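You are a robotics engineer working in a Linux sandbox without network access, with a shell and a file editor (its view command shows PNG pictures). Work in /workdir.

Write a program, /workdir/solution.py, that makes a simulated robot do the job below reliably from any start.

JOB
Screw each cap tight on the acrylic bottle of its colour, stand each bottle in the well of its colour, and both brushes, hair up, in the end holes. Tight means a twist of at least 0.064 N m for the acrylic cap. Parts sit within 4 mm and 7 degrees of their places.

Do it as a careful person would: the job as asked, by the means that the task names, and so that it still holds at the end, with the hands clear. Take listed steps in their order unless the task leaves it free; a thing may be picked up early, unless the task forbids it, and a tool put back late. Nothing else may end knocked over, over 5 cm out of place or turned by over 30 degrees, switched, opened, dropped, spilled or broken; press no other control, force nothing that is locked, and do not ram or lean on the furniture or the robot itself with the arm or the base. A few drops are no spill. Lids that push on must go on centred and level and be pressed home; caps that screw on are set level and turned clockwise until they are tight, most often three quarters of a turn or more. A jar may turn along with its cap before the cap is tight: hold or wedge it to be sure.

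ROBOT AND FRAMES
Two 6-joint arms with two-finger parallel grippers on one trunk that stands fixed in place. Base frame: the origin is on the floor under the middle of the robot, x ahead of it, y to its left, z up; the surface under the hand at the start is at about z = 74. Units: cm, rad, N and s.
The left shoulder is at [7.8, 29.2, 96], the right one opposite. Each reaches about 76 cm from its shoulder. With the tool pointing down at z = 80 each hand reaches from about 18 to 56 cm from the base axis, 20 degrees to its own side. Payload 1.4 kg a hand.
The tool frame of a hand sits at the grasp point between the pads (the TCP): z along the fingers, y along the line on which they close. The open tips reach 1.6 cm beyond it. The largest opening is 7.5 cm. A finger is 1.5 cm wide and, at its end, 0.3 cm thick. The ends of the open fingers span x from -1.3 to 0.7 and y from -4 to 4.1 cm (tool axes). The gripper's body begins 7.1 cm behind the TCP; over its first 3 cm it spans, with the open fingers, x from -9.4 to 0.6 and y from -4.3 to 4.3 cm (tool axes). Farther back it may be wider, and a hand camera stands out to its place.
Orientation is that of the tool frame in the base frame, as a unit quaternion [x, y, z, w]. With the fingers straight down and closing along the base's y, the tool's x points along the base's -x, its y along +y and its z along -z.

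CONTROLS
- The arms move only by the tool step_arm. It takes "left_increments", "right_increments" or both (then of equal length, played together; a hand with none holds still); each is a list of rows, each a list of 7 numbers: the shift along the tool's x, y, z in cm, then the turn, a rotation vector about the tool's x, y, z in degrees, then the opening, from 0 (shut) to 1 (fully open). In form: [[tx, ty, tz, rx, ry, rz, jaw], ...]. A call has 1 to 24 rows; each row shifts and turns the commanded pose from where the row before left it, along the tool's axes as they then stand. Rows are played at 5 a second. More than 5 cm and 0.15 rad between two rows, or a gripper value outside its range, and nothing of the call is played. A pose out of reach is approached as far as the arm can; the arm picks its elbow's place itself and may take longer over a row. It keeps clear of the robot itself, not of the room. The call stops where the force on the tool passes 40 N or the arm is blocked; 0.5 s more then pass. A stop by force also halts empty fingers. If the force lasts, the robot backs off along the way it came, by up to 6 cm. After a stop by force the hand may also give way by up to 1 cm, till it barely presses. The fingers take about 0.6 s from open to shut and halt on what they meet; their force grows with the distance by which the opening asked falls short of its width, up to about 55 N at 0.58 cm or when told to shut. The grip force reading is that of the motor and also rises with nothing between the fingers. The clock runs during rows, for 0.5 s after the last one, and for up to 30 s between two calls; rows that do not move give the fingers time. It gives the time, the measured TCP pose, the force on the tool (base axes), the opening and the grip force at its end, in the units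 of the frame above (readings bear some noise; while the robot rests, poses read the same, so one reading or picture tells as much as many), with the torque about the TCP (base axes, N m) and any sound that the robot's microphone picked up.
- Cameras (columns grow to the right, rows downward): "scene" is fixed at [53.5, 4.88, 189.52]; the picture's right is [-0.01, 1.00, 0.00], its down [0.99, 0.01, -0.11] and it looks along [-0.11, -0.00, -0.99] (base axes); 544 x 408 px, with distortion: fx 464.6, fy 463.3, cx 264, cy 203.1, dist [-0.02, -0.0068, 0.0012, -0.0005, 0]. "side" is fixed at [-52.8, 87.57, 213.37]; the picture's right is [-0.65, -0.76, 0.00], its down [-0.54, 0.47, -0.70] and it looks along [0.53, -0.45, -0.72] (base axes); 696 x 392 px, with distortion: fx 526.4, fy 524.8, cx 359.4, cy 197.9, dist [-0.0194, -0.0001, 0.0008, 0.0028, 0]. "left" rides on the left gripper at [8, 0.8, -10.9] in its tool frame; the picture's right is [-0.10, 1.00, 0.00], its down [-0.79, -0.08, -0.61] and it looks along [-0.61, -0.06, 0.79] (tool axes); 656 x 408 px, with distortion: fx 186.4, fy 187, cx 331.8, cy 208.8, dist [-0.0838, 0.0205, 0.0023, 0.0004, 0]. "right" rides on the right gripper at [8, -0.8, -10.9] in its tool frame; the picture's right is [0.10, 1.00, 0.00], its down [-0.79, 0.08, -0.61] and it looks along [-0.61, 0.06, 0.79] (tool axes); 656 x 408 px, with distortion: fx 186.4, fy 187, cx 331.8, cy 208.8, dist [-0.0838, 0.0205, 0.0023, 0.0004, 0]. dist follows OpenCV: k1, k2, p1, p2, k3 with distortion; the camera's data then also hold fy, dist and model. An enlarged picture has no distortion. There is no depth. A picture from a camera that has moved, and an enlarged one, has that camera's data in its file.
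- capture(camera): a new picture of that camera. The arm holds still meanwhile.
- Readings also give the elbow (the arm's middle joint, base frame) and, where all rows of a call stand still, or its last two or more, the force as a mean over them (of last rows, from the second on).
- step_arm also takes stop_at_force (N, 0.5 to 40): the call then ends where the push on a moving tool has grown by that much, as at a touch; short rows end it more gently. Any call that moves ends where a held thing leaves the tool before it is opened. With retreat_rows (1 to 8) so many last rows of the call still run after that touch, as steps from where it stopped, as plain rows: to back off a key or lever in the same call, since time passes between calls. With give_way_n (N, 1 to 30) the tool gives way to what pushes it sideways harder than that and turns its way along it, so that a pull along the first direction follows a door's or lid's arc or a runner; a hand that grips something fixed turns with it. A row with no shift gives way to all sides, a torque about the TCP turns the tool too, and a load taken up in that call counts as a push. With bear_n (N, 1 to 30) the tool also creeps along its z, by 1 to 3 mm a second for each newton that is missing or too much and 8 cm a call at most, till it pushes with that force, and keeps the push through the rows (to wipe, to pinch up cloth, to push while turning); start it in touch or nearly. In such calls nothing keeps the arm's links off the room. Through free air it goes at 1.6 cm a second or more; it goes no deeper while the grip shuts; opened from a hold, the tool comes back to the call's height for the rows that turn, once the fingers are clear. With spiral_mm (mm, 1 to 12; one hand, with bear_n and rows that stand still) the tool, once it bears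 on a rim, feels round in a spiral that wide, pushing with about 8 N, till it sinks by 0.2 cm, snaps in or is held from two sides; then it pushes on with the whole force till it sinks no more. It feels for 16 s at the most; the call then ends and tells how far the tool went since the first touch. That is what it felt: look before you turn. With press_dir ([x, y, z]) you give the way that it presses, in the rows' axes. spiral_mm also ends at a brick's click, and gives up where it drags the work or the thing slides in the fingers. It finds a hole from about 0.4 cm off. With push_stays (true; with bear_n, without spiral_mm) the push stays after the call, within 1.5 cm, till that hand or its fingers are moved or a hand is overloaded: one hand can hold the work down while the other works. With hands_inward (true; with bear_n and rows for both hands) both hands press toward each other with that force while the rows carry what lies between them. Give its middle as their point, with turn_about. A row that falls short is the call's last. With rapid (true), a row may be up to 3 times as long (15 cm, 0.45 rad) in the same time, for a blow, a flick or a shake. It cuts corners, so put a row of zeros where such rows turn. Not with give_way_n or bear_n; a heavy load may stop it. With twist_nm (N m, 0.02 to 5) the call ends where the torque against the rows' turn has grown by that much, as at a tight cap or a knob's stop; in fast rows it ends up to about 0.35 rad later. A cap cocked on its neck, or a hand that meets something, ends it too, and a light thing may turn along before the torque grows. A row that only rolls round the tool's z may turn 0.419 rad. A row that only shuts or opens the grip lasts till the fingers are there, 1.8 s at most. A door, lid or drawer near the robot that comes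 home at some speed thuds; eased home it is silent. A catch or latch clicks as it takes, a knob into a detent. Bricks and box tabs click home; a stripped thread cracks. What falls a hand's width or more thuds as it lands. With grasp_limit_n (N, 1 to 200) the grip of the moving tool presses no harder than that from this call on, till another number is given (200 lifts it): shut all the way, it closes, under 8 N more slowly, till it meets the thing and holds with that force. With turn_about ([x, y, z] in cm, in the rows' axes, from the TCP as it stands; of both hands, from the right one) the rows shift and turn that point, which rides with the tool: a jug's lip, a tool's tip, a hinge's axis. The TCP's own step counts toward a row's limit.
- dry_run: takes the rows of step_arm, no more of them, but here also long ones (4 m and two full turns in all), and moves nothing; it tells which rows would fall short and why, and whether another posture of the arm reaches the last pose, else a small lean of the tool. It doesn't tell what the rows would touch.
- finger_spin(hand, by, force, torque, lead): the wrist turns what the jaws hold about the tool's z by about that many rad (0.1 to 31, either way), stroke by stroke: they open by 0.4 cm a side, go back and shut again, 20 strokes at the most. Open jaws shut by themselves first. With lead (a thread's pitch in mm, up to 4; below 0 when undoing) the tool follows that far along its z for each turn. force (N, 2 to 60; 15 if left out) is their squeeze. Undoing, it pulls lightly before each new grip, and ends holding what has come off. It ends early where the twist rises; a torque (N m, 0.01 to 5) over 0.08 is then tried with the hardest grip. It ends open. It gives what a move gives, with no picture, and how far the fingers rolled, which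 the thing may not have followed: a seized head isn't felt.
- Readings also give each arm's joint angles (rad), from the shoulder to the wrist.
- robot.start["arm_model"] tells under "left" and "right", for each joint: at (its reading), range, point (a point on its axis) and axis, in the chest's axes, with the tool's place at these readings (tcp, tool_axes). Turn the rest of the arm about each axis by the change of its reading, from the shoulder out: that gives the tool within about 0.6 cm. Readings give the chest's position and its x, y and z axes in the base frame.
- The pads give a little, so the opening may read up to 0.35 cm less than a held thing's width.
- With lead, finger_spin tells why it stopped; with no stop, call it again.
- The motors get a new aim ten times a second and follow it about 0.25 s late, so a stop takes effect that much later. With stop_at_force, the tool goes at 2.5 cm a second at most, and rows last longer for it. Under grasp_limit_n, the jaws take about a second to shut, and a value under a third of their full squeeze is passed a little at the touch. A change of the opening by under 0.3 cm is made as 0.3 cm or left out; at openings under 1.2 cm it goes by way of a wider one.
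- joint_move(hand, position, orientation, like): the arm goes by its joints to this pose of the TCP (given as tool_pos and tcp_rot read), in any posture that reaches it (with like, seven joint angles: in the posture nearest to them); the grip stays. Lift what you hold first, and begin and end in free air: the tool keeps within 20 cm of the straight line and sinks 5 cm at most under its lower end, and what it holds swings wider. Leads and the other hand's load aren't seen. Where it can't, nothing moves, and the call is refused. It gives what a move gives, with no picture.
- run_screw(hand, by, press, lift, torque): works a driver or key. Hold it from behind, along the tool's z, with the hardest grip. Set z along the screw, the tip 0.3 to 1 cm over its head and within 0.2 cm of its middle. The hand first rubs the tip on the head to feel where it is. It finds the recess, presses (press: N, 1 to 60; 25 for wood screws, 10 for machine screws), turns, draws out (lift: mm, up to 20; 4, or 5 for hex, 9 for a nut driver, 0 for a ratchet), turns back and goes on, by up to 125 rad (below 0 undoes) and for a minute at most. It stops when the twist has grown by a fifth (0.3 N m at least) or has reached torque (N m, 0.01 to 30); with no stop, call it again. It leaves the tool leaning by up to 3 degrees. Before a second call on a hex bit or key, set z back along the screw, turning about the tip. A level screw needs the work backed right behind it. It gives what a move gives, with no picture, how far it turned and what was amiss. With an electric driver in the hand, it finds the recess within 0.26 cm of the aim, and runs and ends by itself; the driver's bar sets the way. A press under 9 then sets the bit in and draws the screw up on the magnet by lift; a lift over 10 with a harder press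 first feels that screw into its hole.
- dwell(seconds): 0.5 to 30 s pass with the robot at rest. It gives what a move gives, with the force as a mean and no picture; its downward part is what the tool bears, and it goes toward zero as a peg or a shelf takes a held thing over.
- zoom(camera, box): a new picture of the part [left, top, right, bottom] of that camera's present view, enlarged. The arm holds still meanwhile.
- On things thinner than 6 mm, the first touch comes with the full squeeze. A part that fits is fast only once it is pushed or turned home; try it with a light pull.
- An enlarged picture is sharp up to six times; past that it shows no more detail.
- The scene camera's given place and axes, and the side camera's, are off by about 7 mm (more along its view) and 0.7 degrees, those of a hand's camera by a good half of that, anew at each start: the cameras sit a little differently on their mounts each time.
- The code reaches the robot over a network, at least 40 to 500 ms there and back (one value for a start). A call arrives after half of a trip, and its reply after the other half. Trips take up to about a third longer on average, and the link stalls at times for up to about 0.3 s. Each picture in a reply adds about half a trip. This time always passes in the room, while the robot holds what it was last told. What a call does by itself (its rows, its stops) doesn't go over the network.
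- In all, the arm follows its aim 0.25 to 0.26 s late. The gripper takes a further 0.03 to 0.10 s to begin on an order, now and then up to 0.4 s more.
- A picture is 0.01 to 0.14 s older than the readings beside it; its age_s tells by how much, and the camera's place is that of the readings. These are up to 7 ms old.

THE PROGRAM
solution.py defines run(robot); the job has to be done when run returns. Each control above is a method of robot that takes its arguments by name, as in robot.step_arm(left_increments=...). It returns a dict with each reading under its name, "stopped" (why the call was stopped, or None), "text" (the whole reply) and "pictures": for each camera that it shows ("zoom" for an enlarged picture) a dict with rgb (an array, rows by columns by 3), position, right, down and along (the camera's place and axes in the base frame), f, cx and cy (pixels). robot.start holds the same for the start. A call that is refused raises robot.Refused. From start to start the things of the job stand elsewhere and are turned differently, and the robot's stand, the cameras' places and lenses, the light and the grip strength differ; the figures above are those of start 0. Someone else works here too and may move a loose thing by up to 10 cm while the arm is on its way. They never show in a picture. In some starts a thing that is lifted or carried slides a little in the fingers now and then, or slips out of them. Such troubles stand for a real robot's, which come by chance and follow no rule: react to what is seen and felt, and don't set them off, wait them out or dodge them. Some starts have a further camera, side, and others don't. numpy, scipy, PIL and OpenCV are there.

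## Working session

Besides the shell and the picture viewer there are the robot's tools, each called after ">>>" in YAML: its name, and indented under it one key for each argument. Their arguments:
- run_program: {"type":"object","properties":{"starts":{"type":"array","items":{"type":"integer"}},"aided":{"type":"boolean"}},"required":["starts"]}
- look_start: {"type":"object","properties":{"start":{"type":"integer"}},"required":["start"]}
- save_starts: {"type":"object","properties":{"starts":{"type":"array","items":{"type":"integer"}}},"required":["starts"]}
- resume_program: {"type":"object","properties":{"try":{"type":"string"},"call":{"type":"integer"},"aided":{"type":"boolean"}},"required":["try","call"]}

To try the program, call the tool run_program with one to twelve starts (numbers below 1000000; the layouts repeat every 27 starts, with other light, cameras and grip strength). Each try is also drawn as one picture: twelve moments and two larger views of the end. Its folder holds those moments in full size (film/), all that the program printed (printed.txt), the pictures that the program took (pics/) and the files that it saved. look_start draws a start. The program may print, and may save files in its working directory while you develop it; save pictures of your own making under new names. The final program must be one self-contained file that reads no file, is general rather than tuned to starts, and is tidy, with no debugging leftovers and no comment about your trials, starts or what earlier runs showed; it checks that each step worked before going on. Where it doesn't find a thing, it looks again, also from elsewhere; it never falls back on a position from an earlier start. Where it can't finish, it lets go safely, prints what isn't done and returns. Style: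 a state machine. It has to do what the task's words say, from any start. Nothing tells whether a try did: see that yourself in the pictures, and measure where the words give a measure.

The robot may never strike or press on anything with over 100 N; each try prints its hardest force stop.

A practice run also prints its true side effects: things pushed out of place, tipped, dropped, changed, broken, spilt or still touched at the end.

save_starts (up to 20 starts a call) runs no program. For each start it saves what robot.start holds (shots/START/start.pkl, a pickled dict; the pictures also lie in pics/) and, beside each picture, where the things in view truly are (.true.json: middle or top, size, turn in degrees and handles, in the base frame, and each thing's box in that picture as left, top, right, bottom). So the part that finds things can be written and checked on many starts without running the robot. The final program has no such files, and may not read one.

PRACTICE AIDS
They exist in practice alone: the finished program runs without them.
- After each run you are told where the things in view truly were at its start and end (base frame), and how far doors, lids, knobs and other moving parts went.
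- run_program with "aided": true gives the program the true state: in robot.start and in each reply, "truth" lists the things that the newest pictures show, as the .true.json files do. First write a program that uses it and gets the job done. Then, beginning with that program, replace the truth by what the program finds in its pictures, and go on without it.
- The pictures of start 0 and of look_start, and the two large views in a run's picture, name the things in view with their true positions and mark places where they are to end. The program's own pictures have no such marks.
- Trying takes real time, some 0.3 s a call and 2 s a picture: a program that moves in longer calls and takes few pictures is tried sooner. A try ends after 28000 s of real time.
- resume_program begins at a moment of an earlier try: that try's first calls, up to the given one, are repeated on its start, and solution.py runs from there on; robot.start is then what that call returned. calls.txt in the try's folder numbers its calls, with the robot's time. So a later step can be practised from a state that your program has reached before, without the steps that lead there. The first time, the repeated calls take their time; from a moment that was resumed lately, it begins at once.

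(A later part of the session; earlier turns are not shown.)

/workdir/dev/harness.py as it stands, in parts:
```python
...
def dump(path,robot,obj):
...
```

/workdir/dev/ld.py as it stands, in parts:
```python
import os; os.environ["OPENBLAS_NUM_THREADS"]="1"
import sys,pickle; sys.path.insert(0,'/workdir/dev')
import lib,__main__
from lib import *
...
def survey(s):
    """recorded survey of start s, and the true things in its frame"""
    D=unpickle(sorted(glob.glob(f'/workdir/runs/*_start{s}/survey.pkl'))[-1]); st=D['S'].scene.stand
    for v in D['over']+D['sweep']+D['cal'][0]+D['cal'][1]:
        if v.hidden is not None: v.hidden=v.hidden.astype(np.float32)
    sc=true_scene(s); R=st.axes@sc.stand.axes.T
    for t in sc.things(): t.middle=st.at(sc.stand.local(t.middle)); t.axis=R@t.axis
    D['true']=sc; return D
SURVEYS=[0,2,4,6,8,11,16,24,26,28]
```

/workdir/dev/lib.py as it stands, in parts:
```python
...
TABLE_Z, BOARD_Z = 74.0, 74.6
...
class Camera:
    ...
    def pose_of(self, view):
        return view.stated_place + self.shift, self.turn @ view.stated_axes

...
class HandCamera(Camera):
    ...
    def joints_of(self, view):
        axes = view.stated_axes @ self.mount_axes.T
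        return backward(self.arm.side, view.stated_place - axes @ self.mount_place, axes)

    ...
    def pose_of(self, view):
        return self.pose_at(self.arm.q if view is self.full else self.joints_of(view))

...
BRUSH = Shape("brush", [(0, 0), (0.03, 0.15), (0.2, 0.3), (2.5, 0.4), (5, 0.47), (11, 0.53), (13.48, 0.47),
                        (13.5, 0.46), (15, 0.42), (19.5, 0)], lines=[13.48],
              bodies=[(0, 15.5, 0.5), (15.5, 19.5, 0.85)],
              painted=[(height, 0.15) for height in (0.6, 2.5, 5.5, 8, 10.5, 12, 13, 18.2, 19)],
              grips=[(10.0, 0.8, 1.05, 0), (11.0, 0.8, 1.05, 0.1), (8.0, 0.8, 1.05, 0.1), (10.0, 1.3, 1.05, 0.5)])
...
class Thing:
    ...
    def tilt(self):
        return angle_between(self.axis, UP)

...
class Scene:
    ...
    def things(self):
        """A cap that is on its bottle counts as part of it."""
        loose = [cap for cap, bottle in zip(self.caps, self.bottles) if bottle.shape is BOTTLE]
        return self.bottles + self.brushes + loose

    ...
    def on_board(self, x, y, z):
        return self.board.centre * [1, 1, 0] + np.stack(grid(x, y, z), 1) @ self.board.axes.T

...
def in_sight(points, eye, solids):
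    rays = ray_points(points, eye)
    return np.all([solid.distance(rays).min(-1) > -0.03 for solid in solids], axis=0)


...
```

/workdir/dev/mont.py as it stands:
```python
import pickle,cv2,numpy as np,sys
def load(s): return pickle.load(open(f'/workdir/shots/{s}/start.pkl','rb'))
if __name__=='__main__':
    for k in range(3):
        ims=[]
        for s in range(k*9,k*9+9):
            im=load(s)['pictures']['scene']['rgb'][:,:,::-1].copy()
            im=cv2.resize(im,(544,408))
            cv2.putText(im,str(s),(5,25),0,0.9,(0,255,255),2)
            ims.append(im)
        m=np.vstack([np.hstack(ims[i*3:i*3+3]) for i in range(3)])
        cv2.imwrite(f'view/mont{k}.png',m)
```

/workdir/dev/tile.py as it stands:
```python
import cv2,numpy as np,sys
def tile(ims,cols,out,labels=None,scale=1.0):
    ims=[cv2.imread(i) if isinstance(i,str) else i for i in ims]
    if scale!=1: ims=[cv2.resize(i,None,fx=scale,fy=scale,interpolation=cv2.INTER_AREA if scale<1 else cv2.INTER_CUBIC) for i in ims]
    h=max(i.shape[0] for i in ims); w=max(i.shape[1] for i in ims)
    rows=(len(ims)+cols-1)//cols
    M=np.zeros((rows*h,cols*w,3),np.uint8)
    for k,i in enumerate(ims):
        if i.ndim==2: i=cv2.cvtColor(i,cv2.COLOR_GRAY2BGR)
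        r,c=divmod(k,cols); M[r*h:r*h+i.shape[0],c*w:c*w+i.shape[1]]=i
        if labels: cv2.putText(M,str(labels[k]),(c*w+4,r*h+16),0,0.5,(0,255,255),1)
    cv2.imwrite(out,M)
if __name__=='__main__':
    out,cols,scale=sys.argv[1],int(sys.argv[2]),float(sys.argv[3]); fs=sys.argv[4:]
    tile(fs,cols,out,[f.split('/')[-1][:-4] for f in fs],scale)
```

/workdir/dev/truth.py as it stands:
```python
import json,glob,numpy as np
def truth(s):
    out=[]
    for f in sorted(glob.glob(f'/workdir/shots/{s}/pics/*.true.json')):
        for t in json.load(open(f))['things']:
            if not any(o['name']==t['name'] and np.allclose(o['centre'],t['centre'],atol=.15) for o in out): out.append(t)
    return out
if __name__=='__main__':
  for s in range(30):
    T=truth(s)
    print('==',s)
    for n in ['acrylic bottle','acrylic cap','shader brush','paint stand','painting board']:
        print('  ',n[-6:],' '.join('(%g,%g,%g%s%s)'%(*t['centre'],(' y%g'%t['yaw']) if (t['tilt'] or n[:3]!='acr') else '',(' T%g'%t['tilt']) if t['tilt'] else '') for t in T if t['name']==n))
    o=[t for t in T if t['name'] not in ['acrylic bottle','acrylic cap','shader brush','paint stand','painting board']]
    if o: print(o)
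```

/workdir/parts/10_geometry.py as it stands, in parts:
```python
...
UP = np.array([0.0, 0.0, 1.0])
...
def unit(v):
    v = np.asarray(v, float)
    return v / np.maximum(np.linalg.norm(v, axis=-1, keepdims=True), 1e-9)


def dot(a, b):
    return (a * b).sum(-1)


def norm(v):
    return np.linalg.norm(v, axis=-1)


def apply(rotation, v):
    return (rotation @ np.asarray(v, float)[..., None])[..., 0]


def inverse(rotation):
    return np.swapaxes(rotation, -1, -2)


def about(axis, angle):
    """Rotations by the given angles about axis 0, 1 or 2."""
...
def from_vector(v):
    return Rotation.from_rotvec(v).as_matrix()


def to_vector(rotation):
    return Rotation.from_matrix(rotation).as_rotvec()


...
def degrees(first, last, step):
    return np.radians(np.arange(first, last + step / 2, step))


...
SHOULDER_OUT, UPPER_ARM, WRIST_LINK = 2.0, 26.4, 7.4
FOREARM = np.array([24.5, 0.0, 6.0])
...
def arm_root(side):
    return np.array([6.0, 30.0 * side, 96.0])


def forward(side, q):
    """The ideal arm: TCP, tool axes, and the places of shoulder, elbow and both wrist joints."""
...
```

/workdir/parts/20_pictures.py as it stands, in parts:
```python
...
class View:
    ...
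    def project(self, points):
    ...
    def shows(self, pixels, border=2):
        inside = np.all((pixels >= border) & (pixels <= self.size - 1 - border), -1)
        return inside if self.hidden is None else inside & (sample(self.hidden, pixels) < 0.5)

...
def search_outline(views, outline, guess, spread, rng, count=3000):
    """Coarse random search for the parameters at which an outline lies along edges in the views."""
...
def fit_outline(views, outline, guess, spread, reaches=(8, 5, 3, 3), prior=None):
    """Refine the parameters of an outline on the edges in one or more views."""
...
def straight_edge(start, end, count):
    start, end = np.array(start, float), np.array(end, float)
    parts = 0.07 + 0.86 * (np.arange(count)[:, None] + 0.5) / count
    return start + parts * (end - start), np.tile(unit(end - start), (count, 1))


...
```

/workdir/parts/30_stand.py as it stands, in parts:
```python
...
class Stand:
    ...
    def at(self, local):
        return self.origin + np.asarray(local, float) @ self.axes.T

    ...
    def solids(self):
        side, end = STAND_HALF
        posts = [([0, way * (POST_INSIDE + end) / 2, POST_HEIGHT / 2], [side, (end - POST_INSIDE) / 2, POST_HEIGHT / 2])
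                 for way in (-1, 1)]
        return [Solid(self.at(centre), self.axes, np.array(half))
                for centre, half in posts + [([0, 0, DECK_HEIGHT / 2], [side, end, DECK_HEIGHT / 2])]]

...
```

View /workdir/view/a.png

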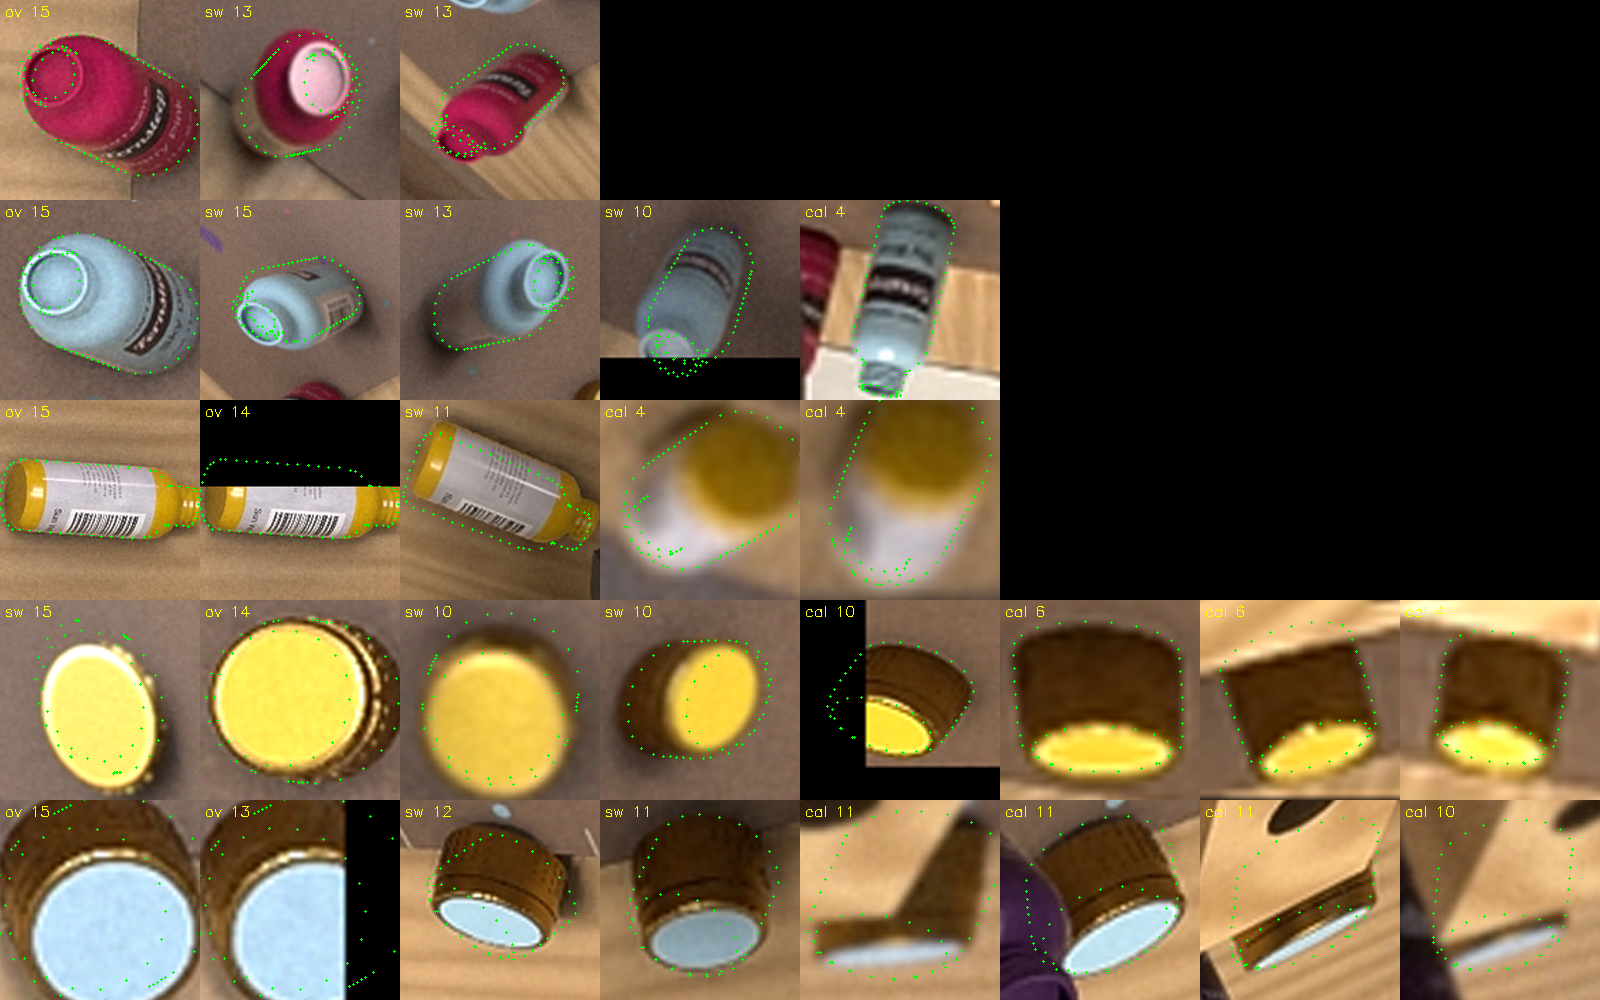

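```bash
cd /workdir; cat > dev/mk_poses.py <<'E'
import sys,time; sys.path.insert(0,'/workdir/dev')
from ld import *
def locate(v,sc,T,rng):
    st=sc.stand; P=[st.at(st.POINTS)];Tn=[st.TANGENTS@st.axes.T];U=[dot(unit(v.place-P[0]),st.NORMALS@st.axes.T)>.2]
    c=sc.on_board([-16.5,16.5],[-40,40],BOARD_Z)[[0,1,3,2]]
    for i in range(4):
        p,t=straight_edge(c[i],c[(i+1)%4],100 if i%2==0 else 40); out=unit(p.mean(0)*[1,1,0]-sc.board.centre*[1,1,0])
        P.append(p);Tn.append(t);U.append(dot(v.place-p,out)<0)
    for th in T.things():
        if th.tilt()<.02 or th.shape is BRUSH:
            p,t,u=th.shape.outline(th.middle,th.axis,v.place); P.append(p);Tn.append(t);U.append(u)
    P,Tn,U=np.vstack(P),np.vstack(Tn),np.concatenate(U)
    U&=in_sight(P+.15*unit(v.place-P),v.place,st.solids()+[x for t in T.things() for x in t.solids()])&((P-v.place)@v.axes[:,2]>3)
    U&=v.shows(v.project(P),-30); P,Tn=P[U],Tn[U]
    if len(P)<60: return None
    def outline(cr,view):
        turn=from_vector(cr[...,:3]); return (P-view.place-cr[...,None,3:])@turn+view.place,Tn@turn,np.ones(len(P),bool)
    sp=np.repeat([.02,.5],3); g=search_outline([v],outline,np.zeros(6),sp*.6,rng,1000); f=fit_outline([v],outline,g,sp*2,prior=np.zeros(6))
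    return from_vector(f.values[:3])@v.axes,v.place+f.values[3:],f
out={}
for s in SURVEYS:
    D=survey(s); S=D['S']; rng=np.random.default_rng(0)
    for kind,vs in (('cal',D['cal'][0]+D['cal'][1]),('sw',D['sweep'])):
        for v in vs:
            arm=min(S.arms,key=lambda a:np.nan_to_num(norm(a.camera.pose_of(v)[0]-v.place),nan=99))
            r=locate(v,S.scene,D['true'],rng)
            if r and r[2].share>.8: out.setdefault((s,arm.side),[]).append(dict(kind=kind,q=arm.camera.joints_of(v),axes=r[0],place=r[1],cov=r[2].covariance,mp=arm.camera.mount_place,ma=arm.camera.mount_axes))
            if kind=='sw' and r: print(s,arm.name[0],'%.2f'%r[2].share,r[2].count,r[2].values[3:],np.degrees(r[2].values[:3]),'sd',np.sqrt(np.diag(r[2].covariance))[3:].max().round(2))
pickle.dump(out,open('dev/poses.pkl','wb'))
E
python3 dev/mk_poses.py | head -42
```

```text
0 r 0.81 180 [ 0.   -0.15 -0.33] [ 0.59 -0.68 -0.01] sd 0.05
0 r 0.78 173 [ 0.19 -0.07 -0.06] [ 1.04  0.23 -0.05] sd 0.06
0 r 0.86 323 [0.36 0.02 0.01] [ 0.12 -0.28 -0.11] sd 0.04
0 r 0.85 319 [ 0.24 -0.04 -0.05] [0.38 0.38 0.05] sd 0.04
0 l 0.92 569 [ 0.2  -0.01  0.05] [ 0.2  -0.31 -0.  ] sd 0.04
0 l 0.95 468 [0.1  0.02 0.03] [-0.16  0.15 -0.05] sd 0.05
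0 l 0.89 331 [ 0.4  -0.1   0.03] [-0.16 -0.04  0.01] sd 0.06
0 l 0.90 441 [0.2  0.   0.08] [-0.35  0.21  0.27] sd 0.02
0 l 0.86 96 [ 1.09 -0.13 -0.01] [-0.28  0.76  0.19] sd 0.25
0 l 0.86 96 [ 0.43 -0.17  0.3 ] [0.03 0.67 0.55] sd 0.07
2 r 0.94 179 [ 0.2  -0.   -0.19] [ 0.4  -0.42 -0.12] sd 0.07
2 r 0.84 132 [ 0.53  0.28 -0.15] [ 0.11  0.46 -0.03] sd 0.12
2 r 0.91 480 [0.22 0.09 0.02] [ 0.12 -0.45 -0.31] sd 0.05
2 r 0.94 326 [ 0.2   0.23 -0.01] [0.13 0.27 0.07] sd 0.04
2 l 0.90 657 [ 0.11 -0.    0.07] [ 0.22 -0.06 -0.08] sd 0.03
2 l 0.89 385 [ 0.03 -0.17 -0.01] [ 0.12  0.23 -0.08] sd 0.05
2 l 0.84 277 [0.48 0.04 0.09] [-0.25  0.28 -0.01] sd 0.04
2 l 0.87 243 [ 0.24 -0.19  0.07] [-0.4  0.1 -0. ] sd 0.04
2 l 0.93 71 [ 0.5   0.32 -0.44] [-1.29  0.28  0.28] sd 0.16
2 l 0.77 96 [ 0.34 -0.3   0.06] [-0.97  0.13 -0.04] sd 0.08
4 r 0.85 96 [ 0.33 -0.18 -0.09] [ 0.45 -0.23  0.15] sd 0.17
4 r 0.85 41 [-0.15 -0.48  0.07] [ 1.   -0.33 -0.73] sd 0.39
4 r 0.90 323 [ 0.38 -0.1  -0.02] [ 0.36 -0.2  -0.05] sd 0.03
4 r 0.87 311 [ 0.24 -0.11  0.03] [0.54 0.35 0.  ] sd 0.04
4 l 0.90 546 [ 0.04  0.04 -0.03] [-0.17 -0.41 -0.19] sd 0.04
4 l 0.96 459 [-0.09  0.15 -0.06] [-0.36 -0.01 -0.17] sd 0.06
4 l 0.90 503 [-0.    0.   -0.17] [-0.58 -0.16  0.02] sd 0.05
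4 l 0.92 367 [-0.02  0.13 -0.07] [-0.47  0.26  0.15] sd 0.04
4 l 0.89 210 [ 0.07  0.1  -0.33] [-0.7  -0.49  0.09] sd 0.09
4 l 0.92 115 [ 0.04  0.15 -0.54] [-1.34  0.34  0.18] sd 0.21
6 r 0.86 132 [ 0.07 -0.51 -0.3 ] [ 0.75 -0.59  0.05] sd 0.15
6 r 0.87 103 [ 0.48 -0.38 -0.31] [ 0.97  0.58 -0.19] sd 0.27
6 r 0.84 402 [ 0.29 -0.03  0.03] [ 0.12 -0.44 -0.26] sd 0.03
6 r 0.85 422 [ 0.22 -0.13 -0.06] [ 0.39  0.39 -0.06] sd 0.03
6 l 0.90 616 [ 0.14  0.03 -0.02] [-0.01 -0.39 -0.11] sd 0.03
6 l 0.94 474 [ 0.    0.08 -0.03] [-0.2   0.18 -0.22] sd 0.05
6 l 0.87 472 [ 0.29  0.11 -0.17] [-0.28 -0.26 -0.06] sd 0.05
6 l 0.90 346 [0.02 0.14 0.01] [-0.28  0.25  0.19] sd 0.03
6 l 0.92 184 [ 0.49  0.18 -0.29] [-0.54  0.24  0.04] sd 0.12
6 l 0.96 135 [ 0.11  0.42 -0.58] [-1.54  0.23  0.08] sd 0.19
8 r 0.90 95 [-0.35 -0.09 -0.25] [ 0.72 -0.62 -0.27] sd 0.29
8 r 0.86 76 [-0.66 -0.28 -0.4 ] [ 1.   -1.56  0.39] sd 0.32
```

```bash
cd /workdir; python3 dev/mk_poses.py > /tmp/poses.txt; cat > dev/t_model.py <<'E'
import sys,time; sys.path.insert(0,'/workdir/dev')
from ld import *
data=pickle.load(open('dev/poses.pkl','rb'))
def torques(side,q):
    """gravity moments (cm) at the joints of unit masses at: elbow, pitch joint, hand centre"""
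    def hs(q):
        tcp,ax,(s,e,p,w)=forward(side,q); return np.stack([e[...,2],p[...,2],(w+apply(ax,[1.5,0,5]))[...,2]],-1)
    return -np.stack([(hs(q+1e-5*np.eye(6)[i])-hs(q))/1e-5 for i in range(6)],-2)   # [...,joint,mass]
def features(side,q):
    t=torques(side,q); tot=t@[1,1,1.0]; F={}
    for j in range(1,5):
        e=np.eye(6)[j]
        F['sag%d'%j]=np.outer(tot[:,j]/(100 if j<3 else 10),e)
        F['play%d'%j]=np.outer(np.tanh(tot[:,j]/(5 if j<3 else 1)),e)
    F['sag5']=np.outer(t[:,5,2]/3,np.eye(6)[5])
    for j in range(6):
        e=np.eye(6)[j]; F['scale%d'%j]=np.outer(q[:,j]-[0,.5,1.6,.8,1.57,0][j],e)
    return F
def pose(side,q,er,mp,ma,dq,extra=None):
    tcp,ax,_=forward(side,q+er[:6]+dq); root=arm_root(side); tilt=from_vector(np.append(er[9:11],0))
    tcp=(tcp-root)@tilt.T+root+er[6:9]; ax=tilt@ax
    return tcp+apply(ax,mp+er[14:17]),ax@from_vector(er[11:14])@ma
FLOOR=np.diag(np.repeat([.0015,.04],3)**2)
def residual(key,R,er,dq):
    q=np.array([r['q'] for r in R]); p,a=pose(key[1],q,er,R[0]['mp'],R[0]['ma'],dq)
    return np.concatenate([to_vector(a@inverse(np.array([r['axes'] for r in R]))),p-np.array([r['place'] for r in R])],1)
def whiten(R): return np.array([np.linalg.inv(np.linalg.cholesky(r['cov']+FLOOR)) for r in R])
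def solve(names,own=(),tilt=.008,subset=None,shared=None,ownsd=.01):
    """linearised joint fit; returns shared coefs and rms"""
    blocks=[]; sp=np.append(np.repeat([.02,.03,1.5,tilt,.004,.35],[3,3,3,2,3,3]),np.full(len(own),ownsd))
    for key,R in data.items():
        q=np.array([r['q'] for r in R]); F=features(key[1],q); W=whiten(R)
        er0=np.zeros(17); r0=residual(key,R,er0,0)
        J=np.stack([(residual(key,R,er0+1e-5*e,0)-r0)/1e-5 for e in np.eye(17)]+[(residual(key,R,er0,1e-5*F[n])-r0)/1e-5 for n in own],-1)
        # relinearise once
        x=np.linalg.lstsq(np.vstack([(W@J).reshape(-1,J.shape[-1]),np.diag(1/sp)]),-np.append(apply(W,r0).ravel(),0*sp),rcond=None)[0]; er0=x[:17]
        r0=residual(key,R,er0,0)
        J=np.stack([(residual(key,R,er0+1e-5*e,0)-r0)/1e-5 for e in np.eye(17)]+[(residual(key,R,er0,1e-5*F[n])-r0)/1e-5 for n in own],-1)
        G=np.stack([(residual(key,R,er0,1e-5*F[n])-r0)/1e-5 for n in names],-1) if names else np.zeros(r0.shape+(0,))
        blocks.append((key,R,W,r0-J[...,:17]@er0,J,G))
    H=np.eye(len(names))/.05**2; g=np.zeros(len(names))
    for key,R,W,r0,J,G in blocks:
        A=(W@J).reshape(-1,J.shape[-1]); B=(W@G).reshape(len(A),-1); b=apply(W,r0).ravel()
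        M=np.eye(len(A))-A@np.linalg.solve(A.T@A+np.diag(1/sp**2),A.T); H+=B.T@M@B; g+=B.T@M@b
    c=-np.linalg.solve(H,g) if names else np.zeros(0); allr=[];ex=[];xs=[]
    for key,R,W,r0,J,G in blocks:
        r1=r0+G@c; cal=np.array([r['kind']=='cal' for r in R])
        for m,o in ((cal|True,allr),(cal,ex)):
            A=(W@J)[m].reshape(-1,J.shape[-1]); x=-np.linalg.solve(A.T@A+np.diag(1/sp**2),A.T@apply(W,r1)[m].ravel()); res=r1+J@x
            if o is allr: o.append(apply(W,res)); xs.append(x)
            else: o.append([(res[i,3:]+np.cross(res[i,:3],R[i]['axes']@[0,-.45,.89]*28)) for i in np.flatnonzero(~cal)])
    ex=np.array([e for x in ex for e in x])
    print('%-50s rms %.3f  extrapolated: rms %.2f p90 %.2f'%(','.join(names)+' | '+','.join(own)+' tilt%g'%tilt,np.sqrt(np.mean(np.vstack(allr)**2)),np.sqrt(np.mean(norm(ex)**2)),np.percentile(norm(ex),90)),np.degrees(c).round(2))
    return np.array(xs)
if __name__=='__main__':
    xs=solve([]); print(np.degrees(xs[:,:6]).mean(0),np.degrees(xs[:,:6]).std(0),np.degrees(xs[:,9:11]).T)
    solve([],tilt=.001)
    N=list(features(1,np.ones((1,6))))
    for n in N: solve([n])
    solve(N)
E
python3 dev/t_model.py
```

```text
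 |  tilt0.008                                      rms 1.507  extrapolated: rms 0.34 p90 0.49 []
[ 0.04  0.3  -0.08  1.79 -0.29  0.09] [0.71 0.38 0.59 2.09 1.31 2.13] [[-0.19  0.33 -0.37  0.25 -0.54  0.14 -0.69  0.36 -0.21  0.23 -0.33  0.09 -0.12  0.58 -0.24  0.34 -0.08 -0.35 -0.15  0.19]
 [-0.98 -0.6  -0.52 -1.13 -0.8  -1.06 -0.97 -0.01 -0.81 -0.58 -0.14 -0.45 -0.63 -0.24 -0.04 -0.51 -0.7  -0.32 -0.77 -0.57]]
 |  tilt0.001                                      rms 1.671  extrapolated: rms 0.41 p90 0.64 []
sag1 |  tilt0.008                                  rms 1.488  extrapolated: rms 0.31 p90 0.46 [0.26]
play1 |  tilt0.008                                 rms 1.507  extrapolated: rms 0.34 p90 0.49 [0.31]
sag2 |  tilt0.008                                  rms 1.479  extrapolated: rms 0.35 p90 0.52 [2.1]
play2 |  tilt0.008                                 rms 1.507  extrapolated: rms 0.34 p90 0.49 [-0.08]
sag3 |  tilt0.008                                  rms 1.432  extrapolated: rms 0.34 p90 0.51 [0.44]
play3 |  tilt0.008                                 rms 1.403  extrapolated: rms 0.33 p90 0.52 [0.19]
sag4 |  tilt0.008                                  rms 1.484  extrapolated: rms 0.32 p90 0.48 [0.47]
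play4 |  tilt0.008                                 rms 1.483  extrapolated: rms 0.32 p90 0.48 [0.11]
sag5 |  tilt0.008                                  rms 1.490  extrapolated: rms 0.34 p90 0.49 [0.43]
scale0 |  tilt0.008                                rms 1.494  extrapolated: rms 0.32 p90 0.47 [-0.09]
scale1 |  tilt0.008                                rms 1.490  extrapolated: rms 0.31 p90 0.47 [0.16]
scale2 |  tilt0.008                                rms 1.497  extrapolated: rms 0.32 p90 0.46 [-0.09]
scale3 |  tilt0.008                                rms 1.482  extrapolated: rms 0.34 p90 0.51 [-0.21]
scale4 |  tilt0.008                                rms 1.467  extrapolated: rms 0.31 p90 0.48 [-0.3]
scale5 |  tilt0.008                                rms 1.493  extrapolated: rms 0.34 p90 0.50 [-0.04]
sag1,play1,sag2,play2,sag3,play3,sag4,play4,sag5,scale0,scale1,scale2,scale3,scale4,scale5 |  tilt0.008 rms 1.255  extrapolated: rms 0.23 p90 0.37 [-0.02  0.56  0.43 -0.5   0.27  0.13  0.08  0.04  0.4  -0.02  0.3   0.05 -0.05 -0.36 -0.01]
```

```bash
cd /workdir; cat > dev/t_model2.py <<'E'
import sys,time; sys.path.insert(0,'/workdir/dev')
from t_model import *
def frames(side,q):
    q=q.T; plane=about(2,-side*q[0]); n=len(q[0]); root=np.tile(arm_root(side),(n,1))
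    sh=root+apply(plane,[2,0,0]); A1=plane@about(1,q[1]); el=sh+apply(A1,[0,0,UPPER_ARM]); A2=plane@about(1,q[1]+q[2]-np.pi/2); pi=el+apply(A2,FOREARM)
    A3=plane@about(1,q[1]+q[2]+q[3]-np.pi); wr=pi+apply(A3,[0,0,-7.4]); A4=A3@about(0,side*(q[4]-np.pi/2)); A5=A4@about(2,side*q[5])
    return [(root,np.tile(np.eye(3),(n,1,1))),(root,plane),(sh,A1),(el,A2),(pi,A3),(wr,A4),(wr,A5)]
def feats(side,R):
    q=np.array([r['q'] for r in R]); p=np.array([r['place'] for r in R]); fr=frames(side,q); F={}
    cam=pose(side,q,np.zeros(17),R[0]['mp'],R[0]['ma'],0)[0]
    def rot(o,w): return np.concatenate([w,np.cross(w,cam-o)],1)
    for i,(o,A) in enumerate(fr):
        for k in range(3):
            F['r%d%s'%(i,'xyz'[k])]=rot(o,A[...,k])*(side if k!=1 else 1)*.01
            F['t%d%s'%(i,'xyz'[k])]=np.concatenate([0*o,A[...,k]],1)*(side if k==1 else 1)*.3
    ax=[-side*fr[0][1][...,2],fr[1][1][...,1],fr[2][1][...,1],fr[3][1][...,1],side*fr[4][1][...,0],side*fr[5][1][...,2]]
    J=[rot(fr[i+1][0],ax[i]) for i in range(6)]
    t=torques(side,q); tot=t@[1,1,1.]
    for j in range(6):
        F['q%d'%j]=J[j]*.01
        for nm,f in (('sin',np.sin(q[:,j])),('cos',np.cos(q[:,j])),('sin2',np.sin(2*q[:,j])),('cos2',np.cos(2*q[:,j]))): F['%s_%d'%(nm,j)]=J[j]*f[:,None]*.01
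        if j:
            sc=100 if j<3 else 10 if j<5 else 3
            F['sag%d'%j]=J[j]*tot[:,j:j+1]/sc*.01; F['play%d'%j]=J[j]*np.tanh(tot[:,j:j+1]/sc*10)*.01
    # hand's own centre of mass across the tool, and bending off the joints' axes
    for j in (3,4,5):
        for k in range(3): F['com%d%s'%(j,'xyz'[k])]=J[j]*dot(np.cross(fr[6][1][...,k],-UP),ax[j])[:,None]*.01*(side if k==1 else 1)
    for k in range(3): F['camscale%d'%k]=np.concatenate([0*cam,(cam-p.mean(0))*np.eye(3)[k]],1)*.01
    return F
blocks=[]
for key,R in data.items():
    W=whiten(R); er0=np.zeros(17); sp=np.repeat([.02,.03,1.5,.008,.004,.35],[3,3,3,2,3,3])
    for it in range(3):
        r0=residual(key,R,er0,0); J=np.stack([(residual(key,R,er0+1e-5*e,0)-r0)/1e-5 for e in np.eye(17)],-1); r0=r0-J@er0
        er0=np.linalg.lstsq(np.vstack([(W@J).reshape(-1,17),np.diag(1/sp)]),-np.append(apply(W,r0).ravel(),0*sp),rcond=None)[0]
    blocks.append((key,R,W,r0,J,feats(key[1],R)))
def ev(shared,own=(),tilt=.008,show=False,ownsd=.5):
    sp=np.append(np.repeat([.02,.03,1.5,tilt,.004,.35],[3,3,3,2,3,3]),np.full(len(own),ownsd)); H=np.eye(len(shared))/9; g=np.zeros(len(shared)); tot=0; B_=[]
    for key,R,W,r0,J,F in blocks:
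        J=np.concatenate([J]+[F[n][...,None] for n in own],-1); G=np.stack([F[n] for n in shared],-1) if shared else np.zeros(r0.shape+(0,))
        A=(W@J).reshape(-1,J.shape[-1]); B=(W@G).reshape(len(A),-1); b=apply(W,r0).ravel(); I=A.T@A+np.diag(1/sp**2)
        M=np.eye(len(A))-A@np.linalg.solve(I,A.T); H+=B.T@M@B; g+=B.T@M@b; tot+=b@M@b+np.linalg.slogdet(I)[1]+2*np.log(sp).sum(); B_.append((R,W,r0,J,G))
    c=-np.linalg.solve(H,g) if shared else np.zeros(0); tot+=g@c
    if show:
        ex=[]
        for R,W,r0,J,G in B_:
            r1=r0+G@c; m=np.array([r['kind']=='cal' for r in R]); A=(W@J)[m].reshape(-1,J.shape[-1]); x=-np.linalg.solve(A.T@A+np.diag(1/sp**2),A.T@apply(W,r1)[m].ravel()); res=r1+J@x
            ex+=[(res[i,3:]+np.cross(res[i,:3],R[i]['axes']@[0,-.45,.89]*28)) for i in np.flatnonzero(~m)]
        e=norm(np.array(ex)); print('nll %.0f ex rms %.2f p90 %.2f'%(tot,np.sqrt(np.mean(e**2)),np.percentile(e,90)),dict(zip(shared,c.round(2).tolist())),own,tilt)
    return tot
if __name__=='__main__':
  N=list(blocks[0][5]); print(sum(len(b[1]) for b in blocks)*6)
  sh,own=[],[]; ev(sh,show=True)
  for it in range(12):
    opts=[(ev(sh+[n],own),n,0) for n in N if n not in sh]+[(ev(sh,own+[n]),n,1) for n in N if n not in own]; opts.sort(); print([(round(a),b,c) for a,b,c in opts[:5]])
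    (own if opts[0][2] else sh).append(opts[0][1]); ev(sh,own,show=True)
  ev(sh,own,.002,show=True)
E
python3 dev/t_model2.py
```

```text
1524
nll 5772 ex rms 0.34 p90 0.49 {} () 0.008
[(5310, 'play3', 0), (5363, 'play3', 1), (5442, 'sag3', 0), (5481, 'sag3', 1), (5506, 'com3z', 0)]
nll 5310 ex rms 0.33 p90 0.52 {'play3': 0.34} [] 0.008
[(4982, 'sin2_4', 0), (4993, 'cos_4', 0), (4994, 'com4z', 0), (5026, 'sag4', 0), (5027, 'sin2_4', 1)]
nll 4982 ex rms 0.26 p90 0.44 {'play3': 0.4, 'sin2_4': 0.45} [] 0.008
[(4878, 't1x', 1), (4886, 'play5', 0), (4889, 'com5x', 0), (4889, 'sag5', 0), (4896, 'cos_0', 0)]
nll 4878 ex rms 0.25 p90 0.41 {'play3': 0.4, 'sin2_4': 0.43} ['t1x'] 0.008
[(4783, 'play5', 0), (4787, 'com5x', 0), (4787, 'sag5', 0), (4810, 'r0y', 0), (4814, 'com5x', 1)]
nll 4783 ex rms 0.25 p90 0.40 {'play3': 0.39, 'sin2_4': 0.45, 'play5': 0.14} ['t1x'] 0.008
[(4714, 'r0y', 0), (4723, 't4z', 0), (4743, 't4z', 1), (4751, 'cos_0', 0), (4753, 'com3z', 0)]
nll 4714 ex rms 0.24 p90 0.38 {'play3': 0.39, 'sin2_4': 0.47, 'play5': 0.14, 'r0y': -1.45} ['t1x'] 0.008
[(4651, 't4z', 0), (4671, 't4z', 1), (4676, 'cos_0', 0), (4679, 'com3z', 0), (4680, 'cos2_0', 0)]
nll 4651 ex rms 0.24 p90 0.39 {'play3': 0.34, 'sin2_4': 0.52, 'play5': 0.15, 'r0y': -1.47, 't4z': 0.63} ['t1x'] 0.008
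[(4623, 't1y', 1), (4623, 't2y', 1), (4623, 't3y', 1), (4623, 't4y', 1), (4624, 't1y', 0)]
nll 4623 ex rms 0.25 p90 0.38 {'play3': 0.36, 'sin2_4': 0.53, 'play5': 0.15, 'r0y': -1.54, 't4z': 0.68} ['t1x', 't1y'] 0.008
[(4591, 'camscale2', 0), (4598, 'r2x', 0), (4603, 'cos_0', 0), (4603, 'camscale2', 1), (4606, 'cos2_0', 0)]
nll 4591 ex rms 0.25 p90 0.37 {'play3': 0.35, 'sin2_4': 0.5, 'play5': 0.15, 'r0y': -1.52, 't4z': 0.7, 'camscale2': -0.51} ['t1x', 't1y'] 0.008
[(4568, 'r2x', 0), (4570, 'q3', 0), (4570, 'r4y', 0), (4570, 'r1y', 0), (4571, 'play1', 0)]
nll 4568 ex rms 0.24 p90 0.38 {'play3': 0.35, 'sin2_4': 0.5, 'play5': 0.15, 'r0y': -1.52, 't4z': 0.69, 'camscale2': -0.49, 'r2x': 0.14} ['t1x', 't1y'] 0.008
[(4543, 'cos_0', 0), (4546, 'cos2_0', 0), (4547, 'q3', 0), (4547, 'r4y', 0), (4550, 'r1y', 0)]
nll 4543 ex rms 0.24 p90 0.38 {'play3': 0.34, 'sin2_4': 0.53, 'play5': 0.13, 'r0y': -1.56, 't4z': 0.62, 'camscale2': -0.47, 'r2x': 0.15, 'cos_0': 0.3} ['t1x', 't1y'] 0.008
[(4518, 'q3', 0), (4518, 'r4y', 0), (4521, 'r1y', 0), (4521, 'play1', 0), (4521, 'q1', 0)]
nll 4518 ex rms 0.24 p90 0.38 {'play3': 0.34, 'sin2_4': 0.54, 'play5': 0.13, 'r0y': -1.71, 't4z': 0.63, 'camscale2': -0.53, 'r2x': 0.15, 'cos_0': 0.33, 'q3': 2.25} ['t1x', 't1y'] 0.008
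[(4503, 'sag1', 1), (4504, 'sag1', 0), (4506, 't2x', 0), (4507, 'cos2_1', 0), (4507, 'sin_1', 0)]
nll 4503 ex rms 0.24 p90 0.39 {'play3': 0.35, 'sin2_4': 0.54, 'play5': 0.14, 'r0y': -1.71, 't4z': 0.62, 'camscale2': -0.52, 'r2x': 0.16, 'cos_0': 0.33, 'q3': 2.26} ['t1x', 't1y', 'sag1'] 0.008
nll 4555 ex rms 0.23 p90 0.38 {'play3': 0.35, 'sin2_4': 0.54, 'play5': 0.14, 'r0y': -1.65, 't4z': 0.63, 'camscale2': -0.52, 'r2x': 0.15, 'cos_0': 0.32, 'q3': 2.29} ['t1x', 't1y', 'sag1'] 0.002
```

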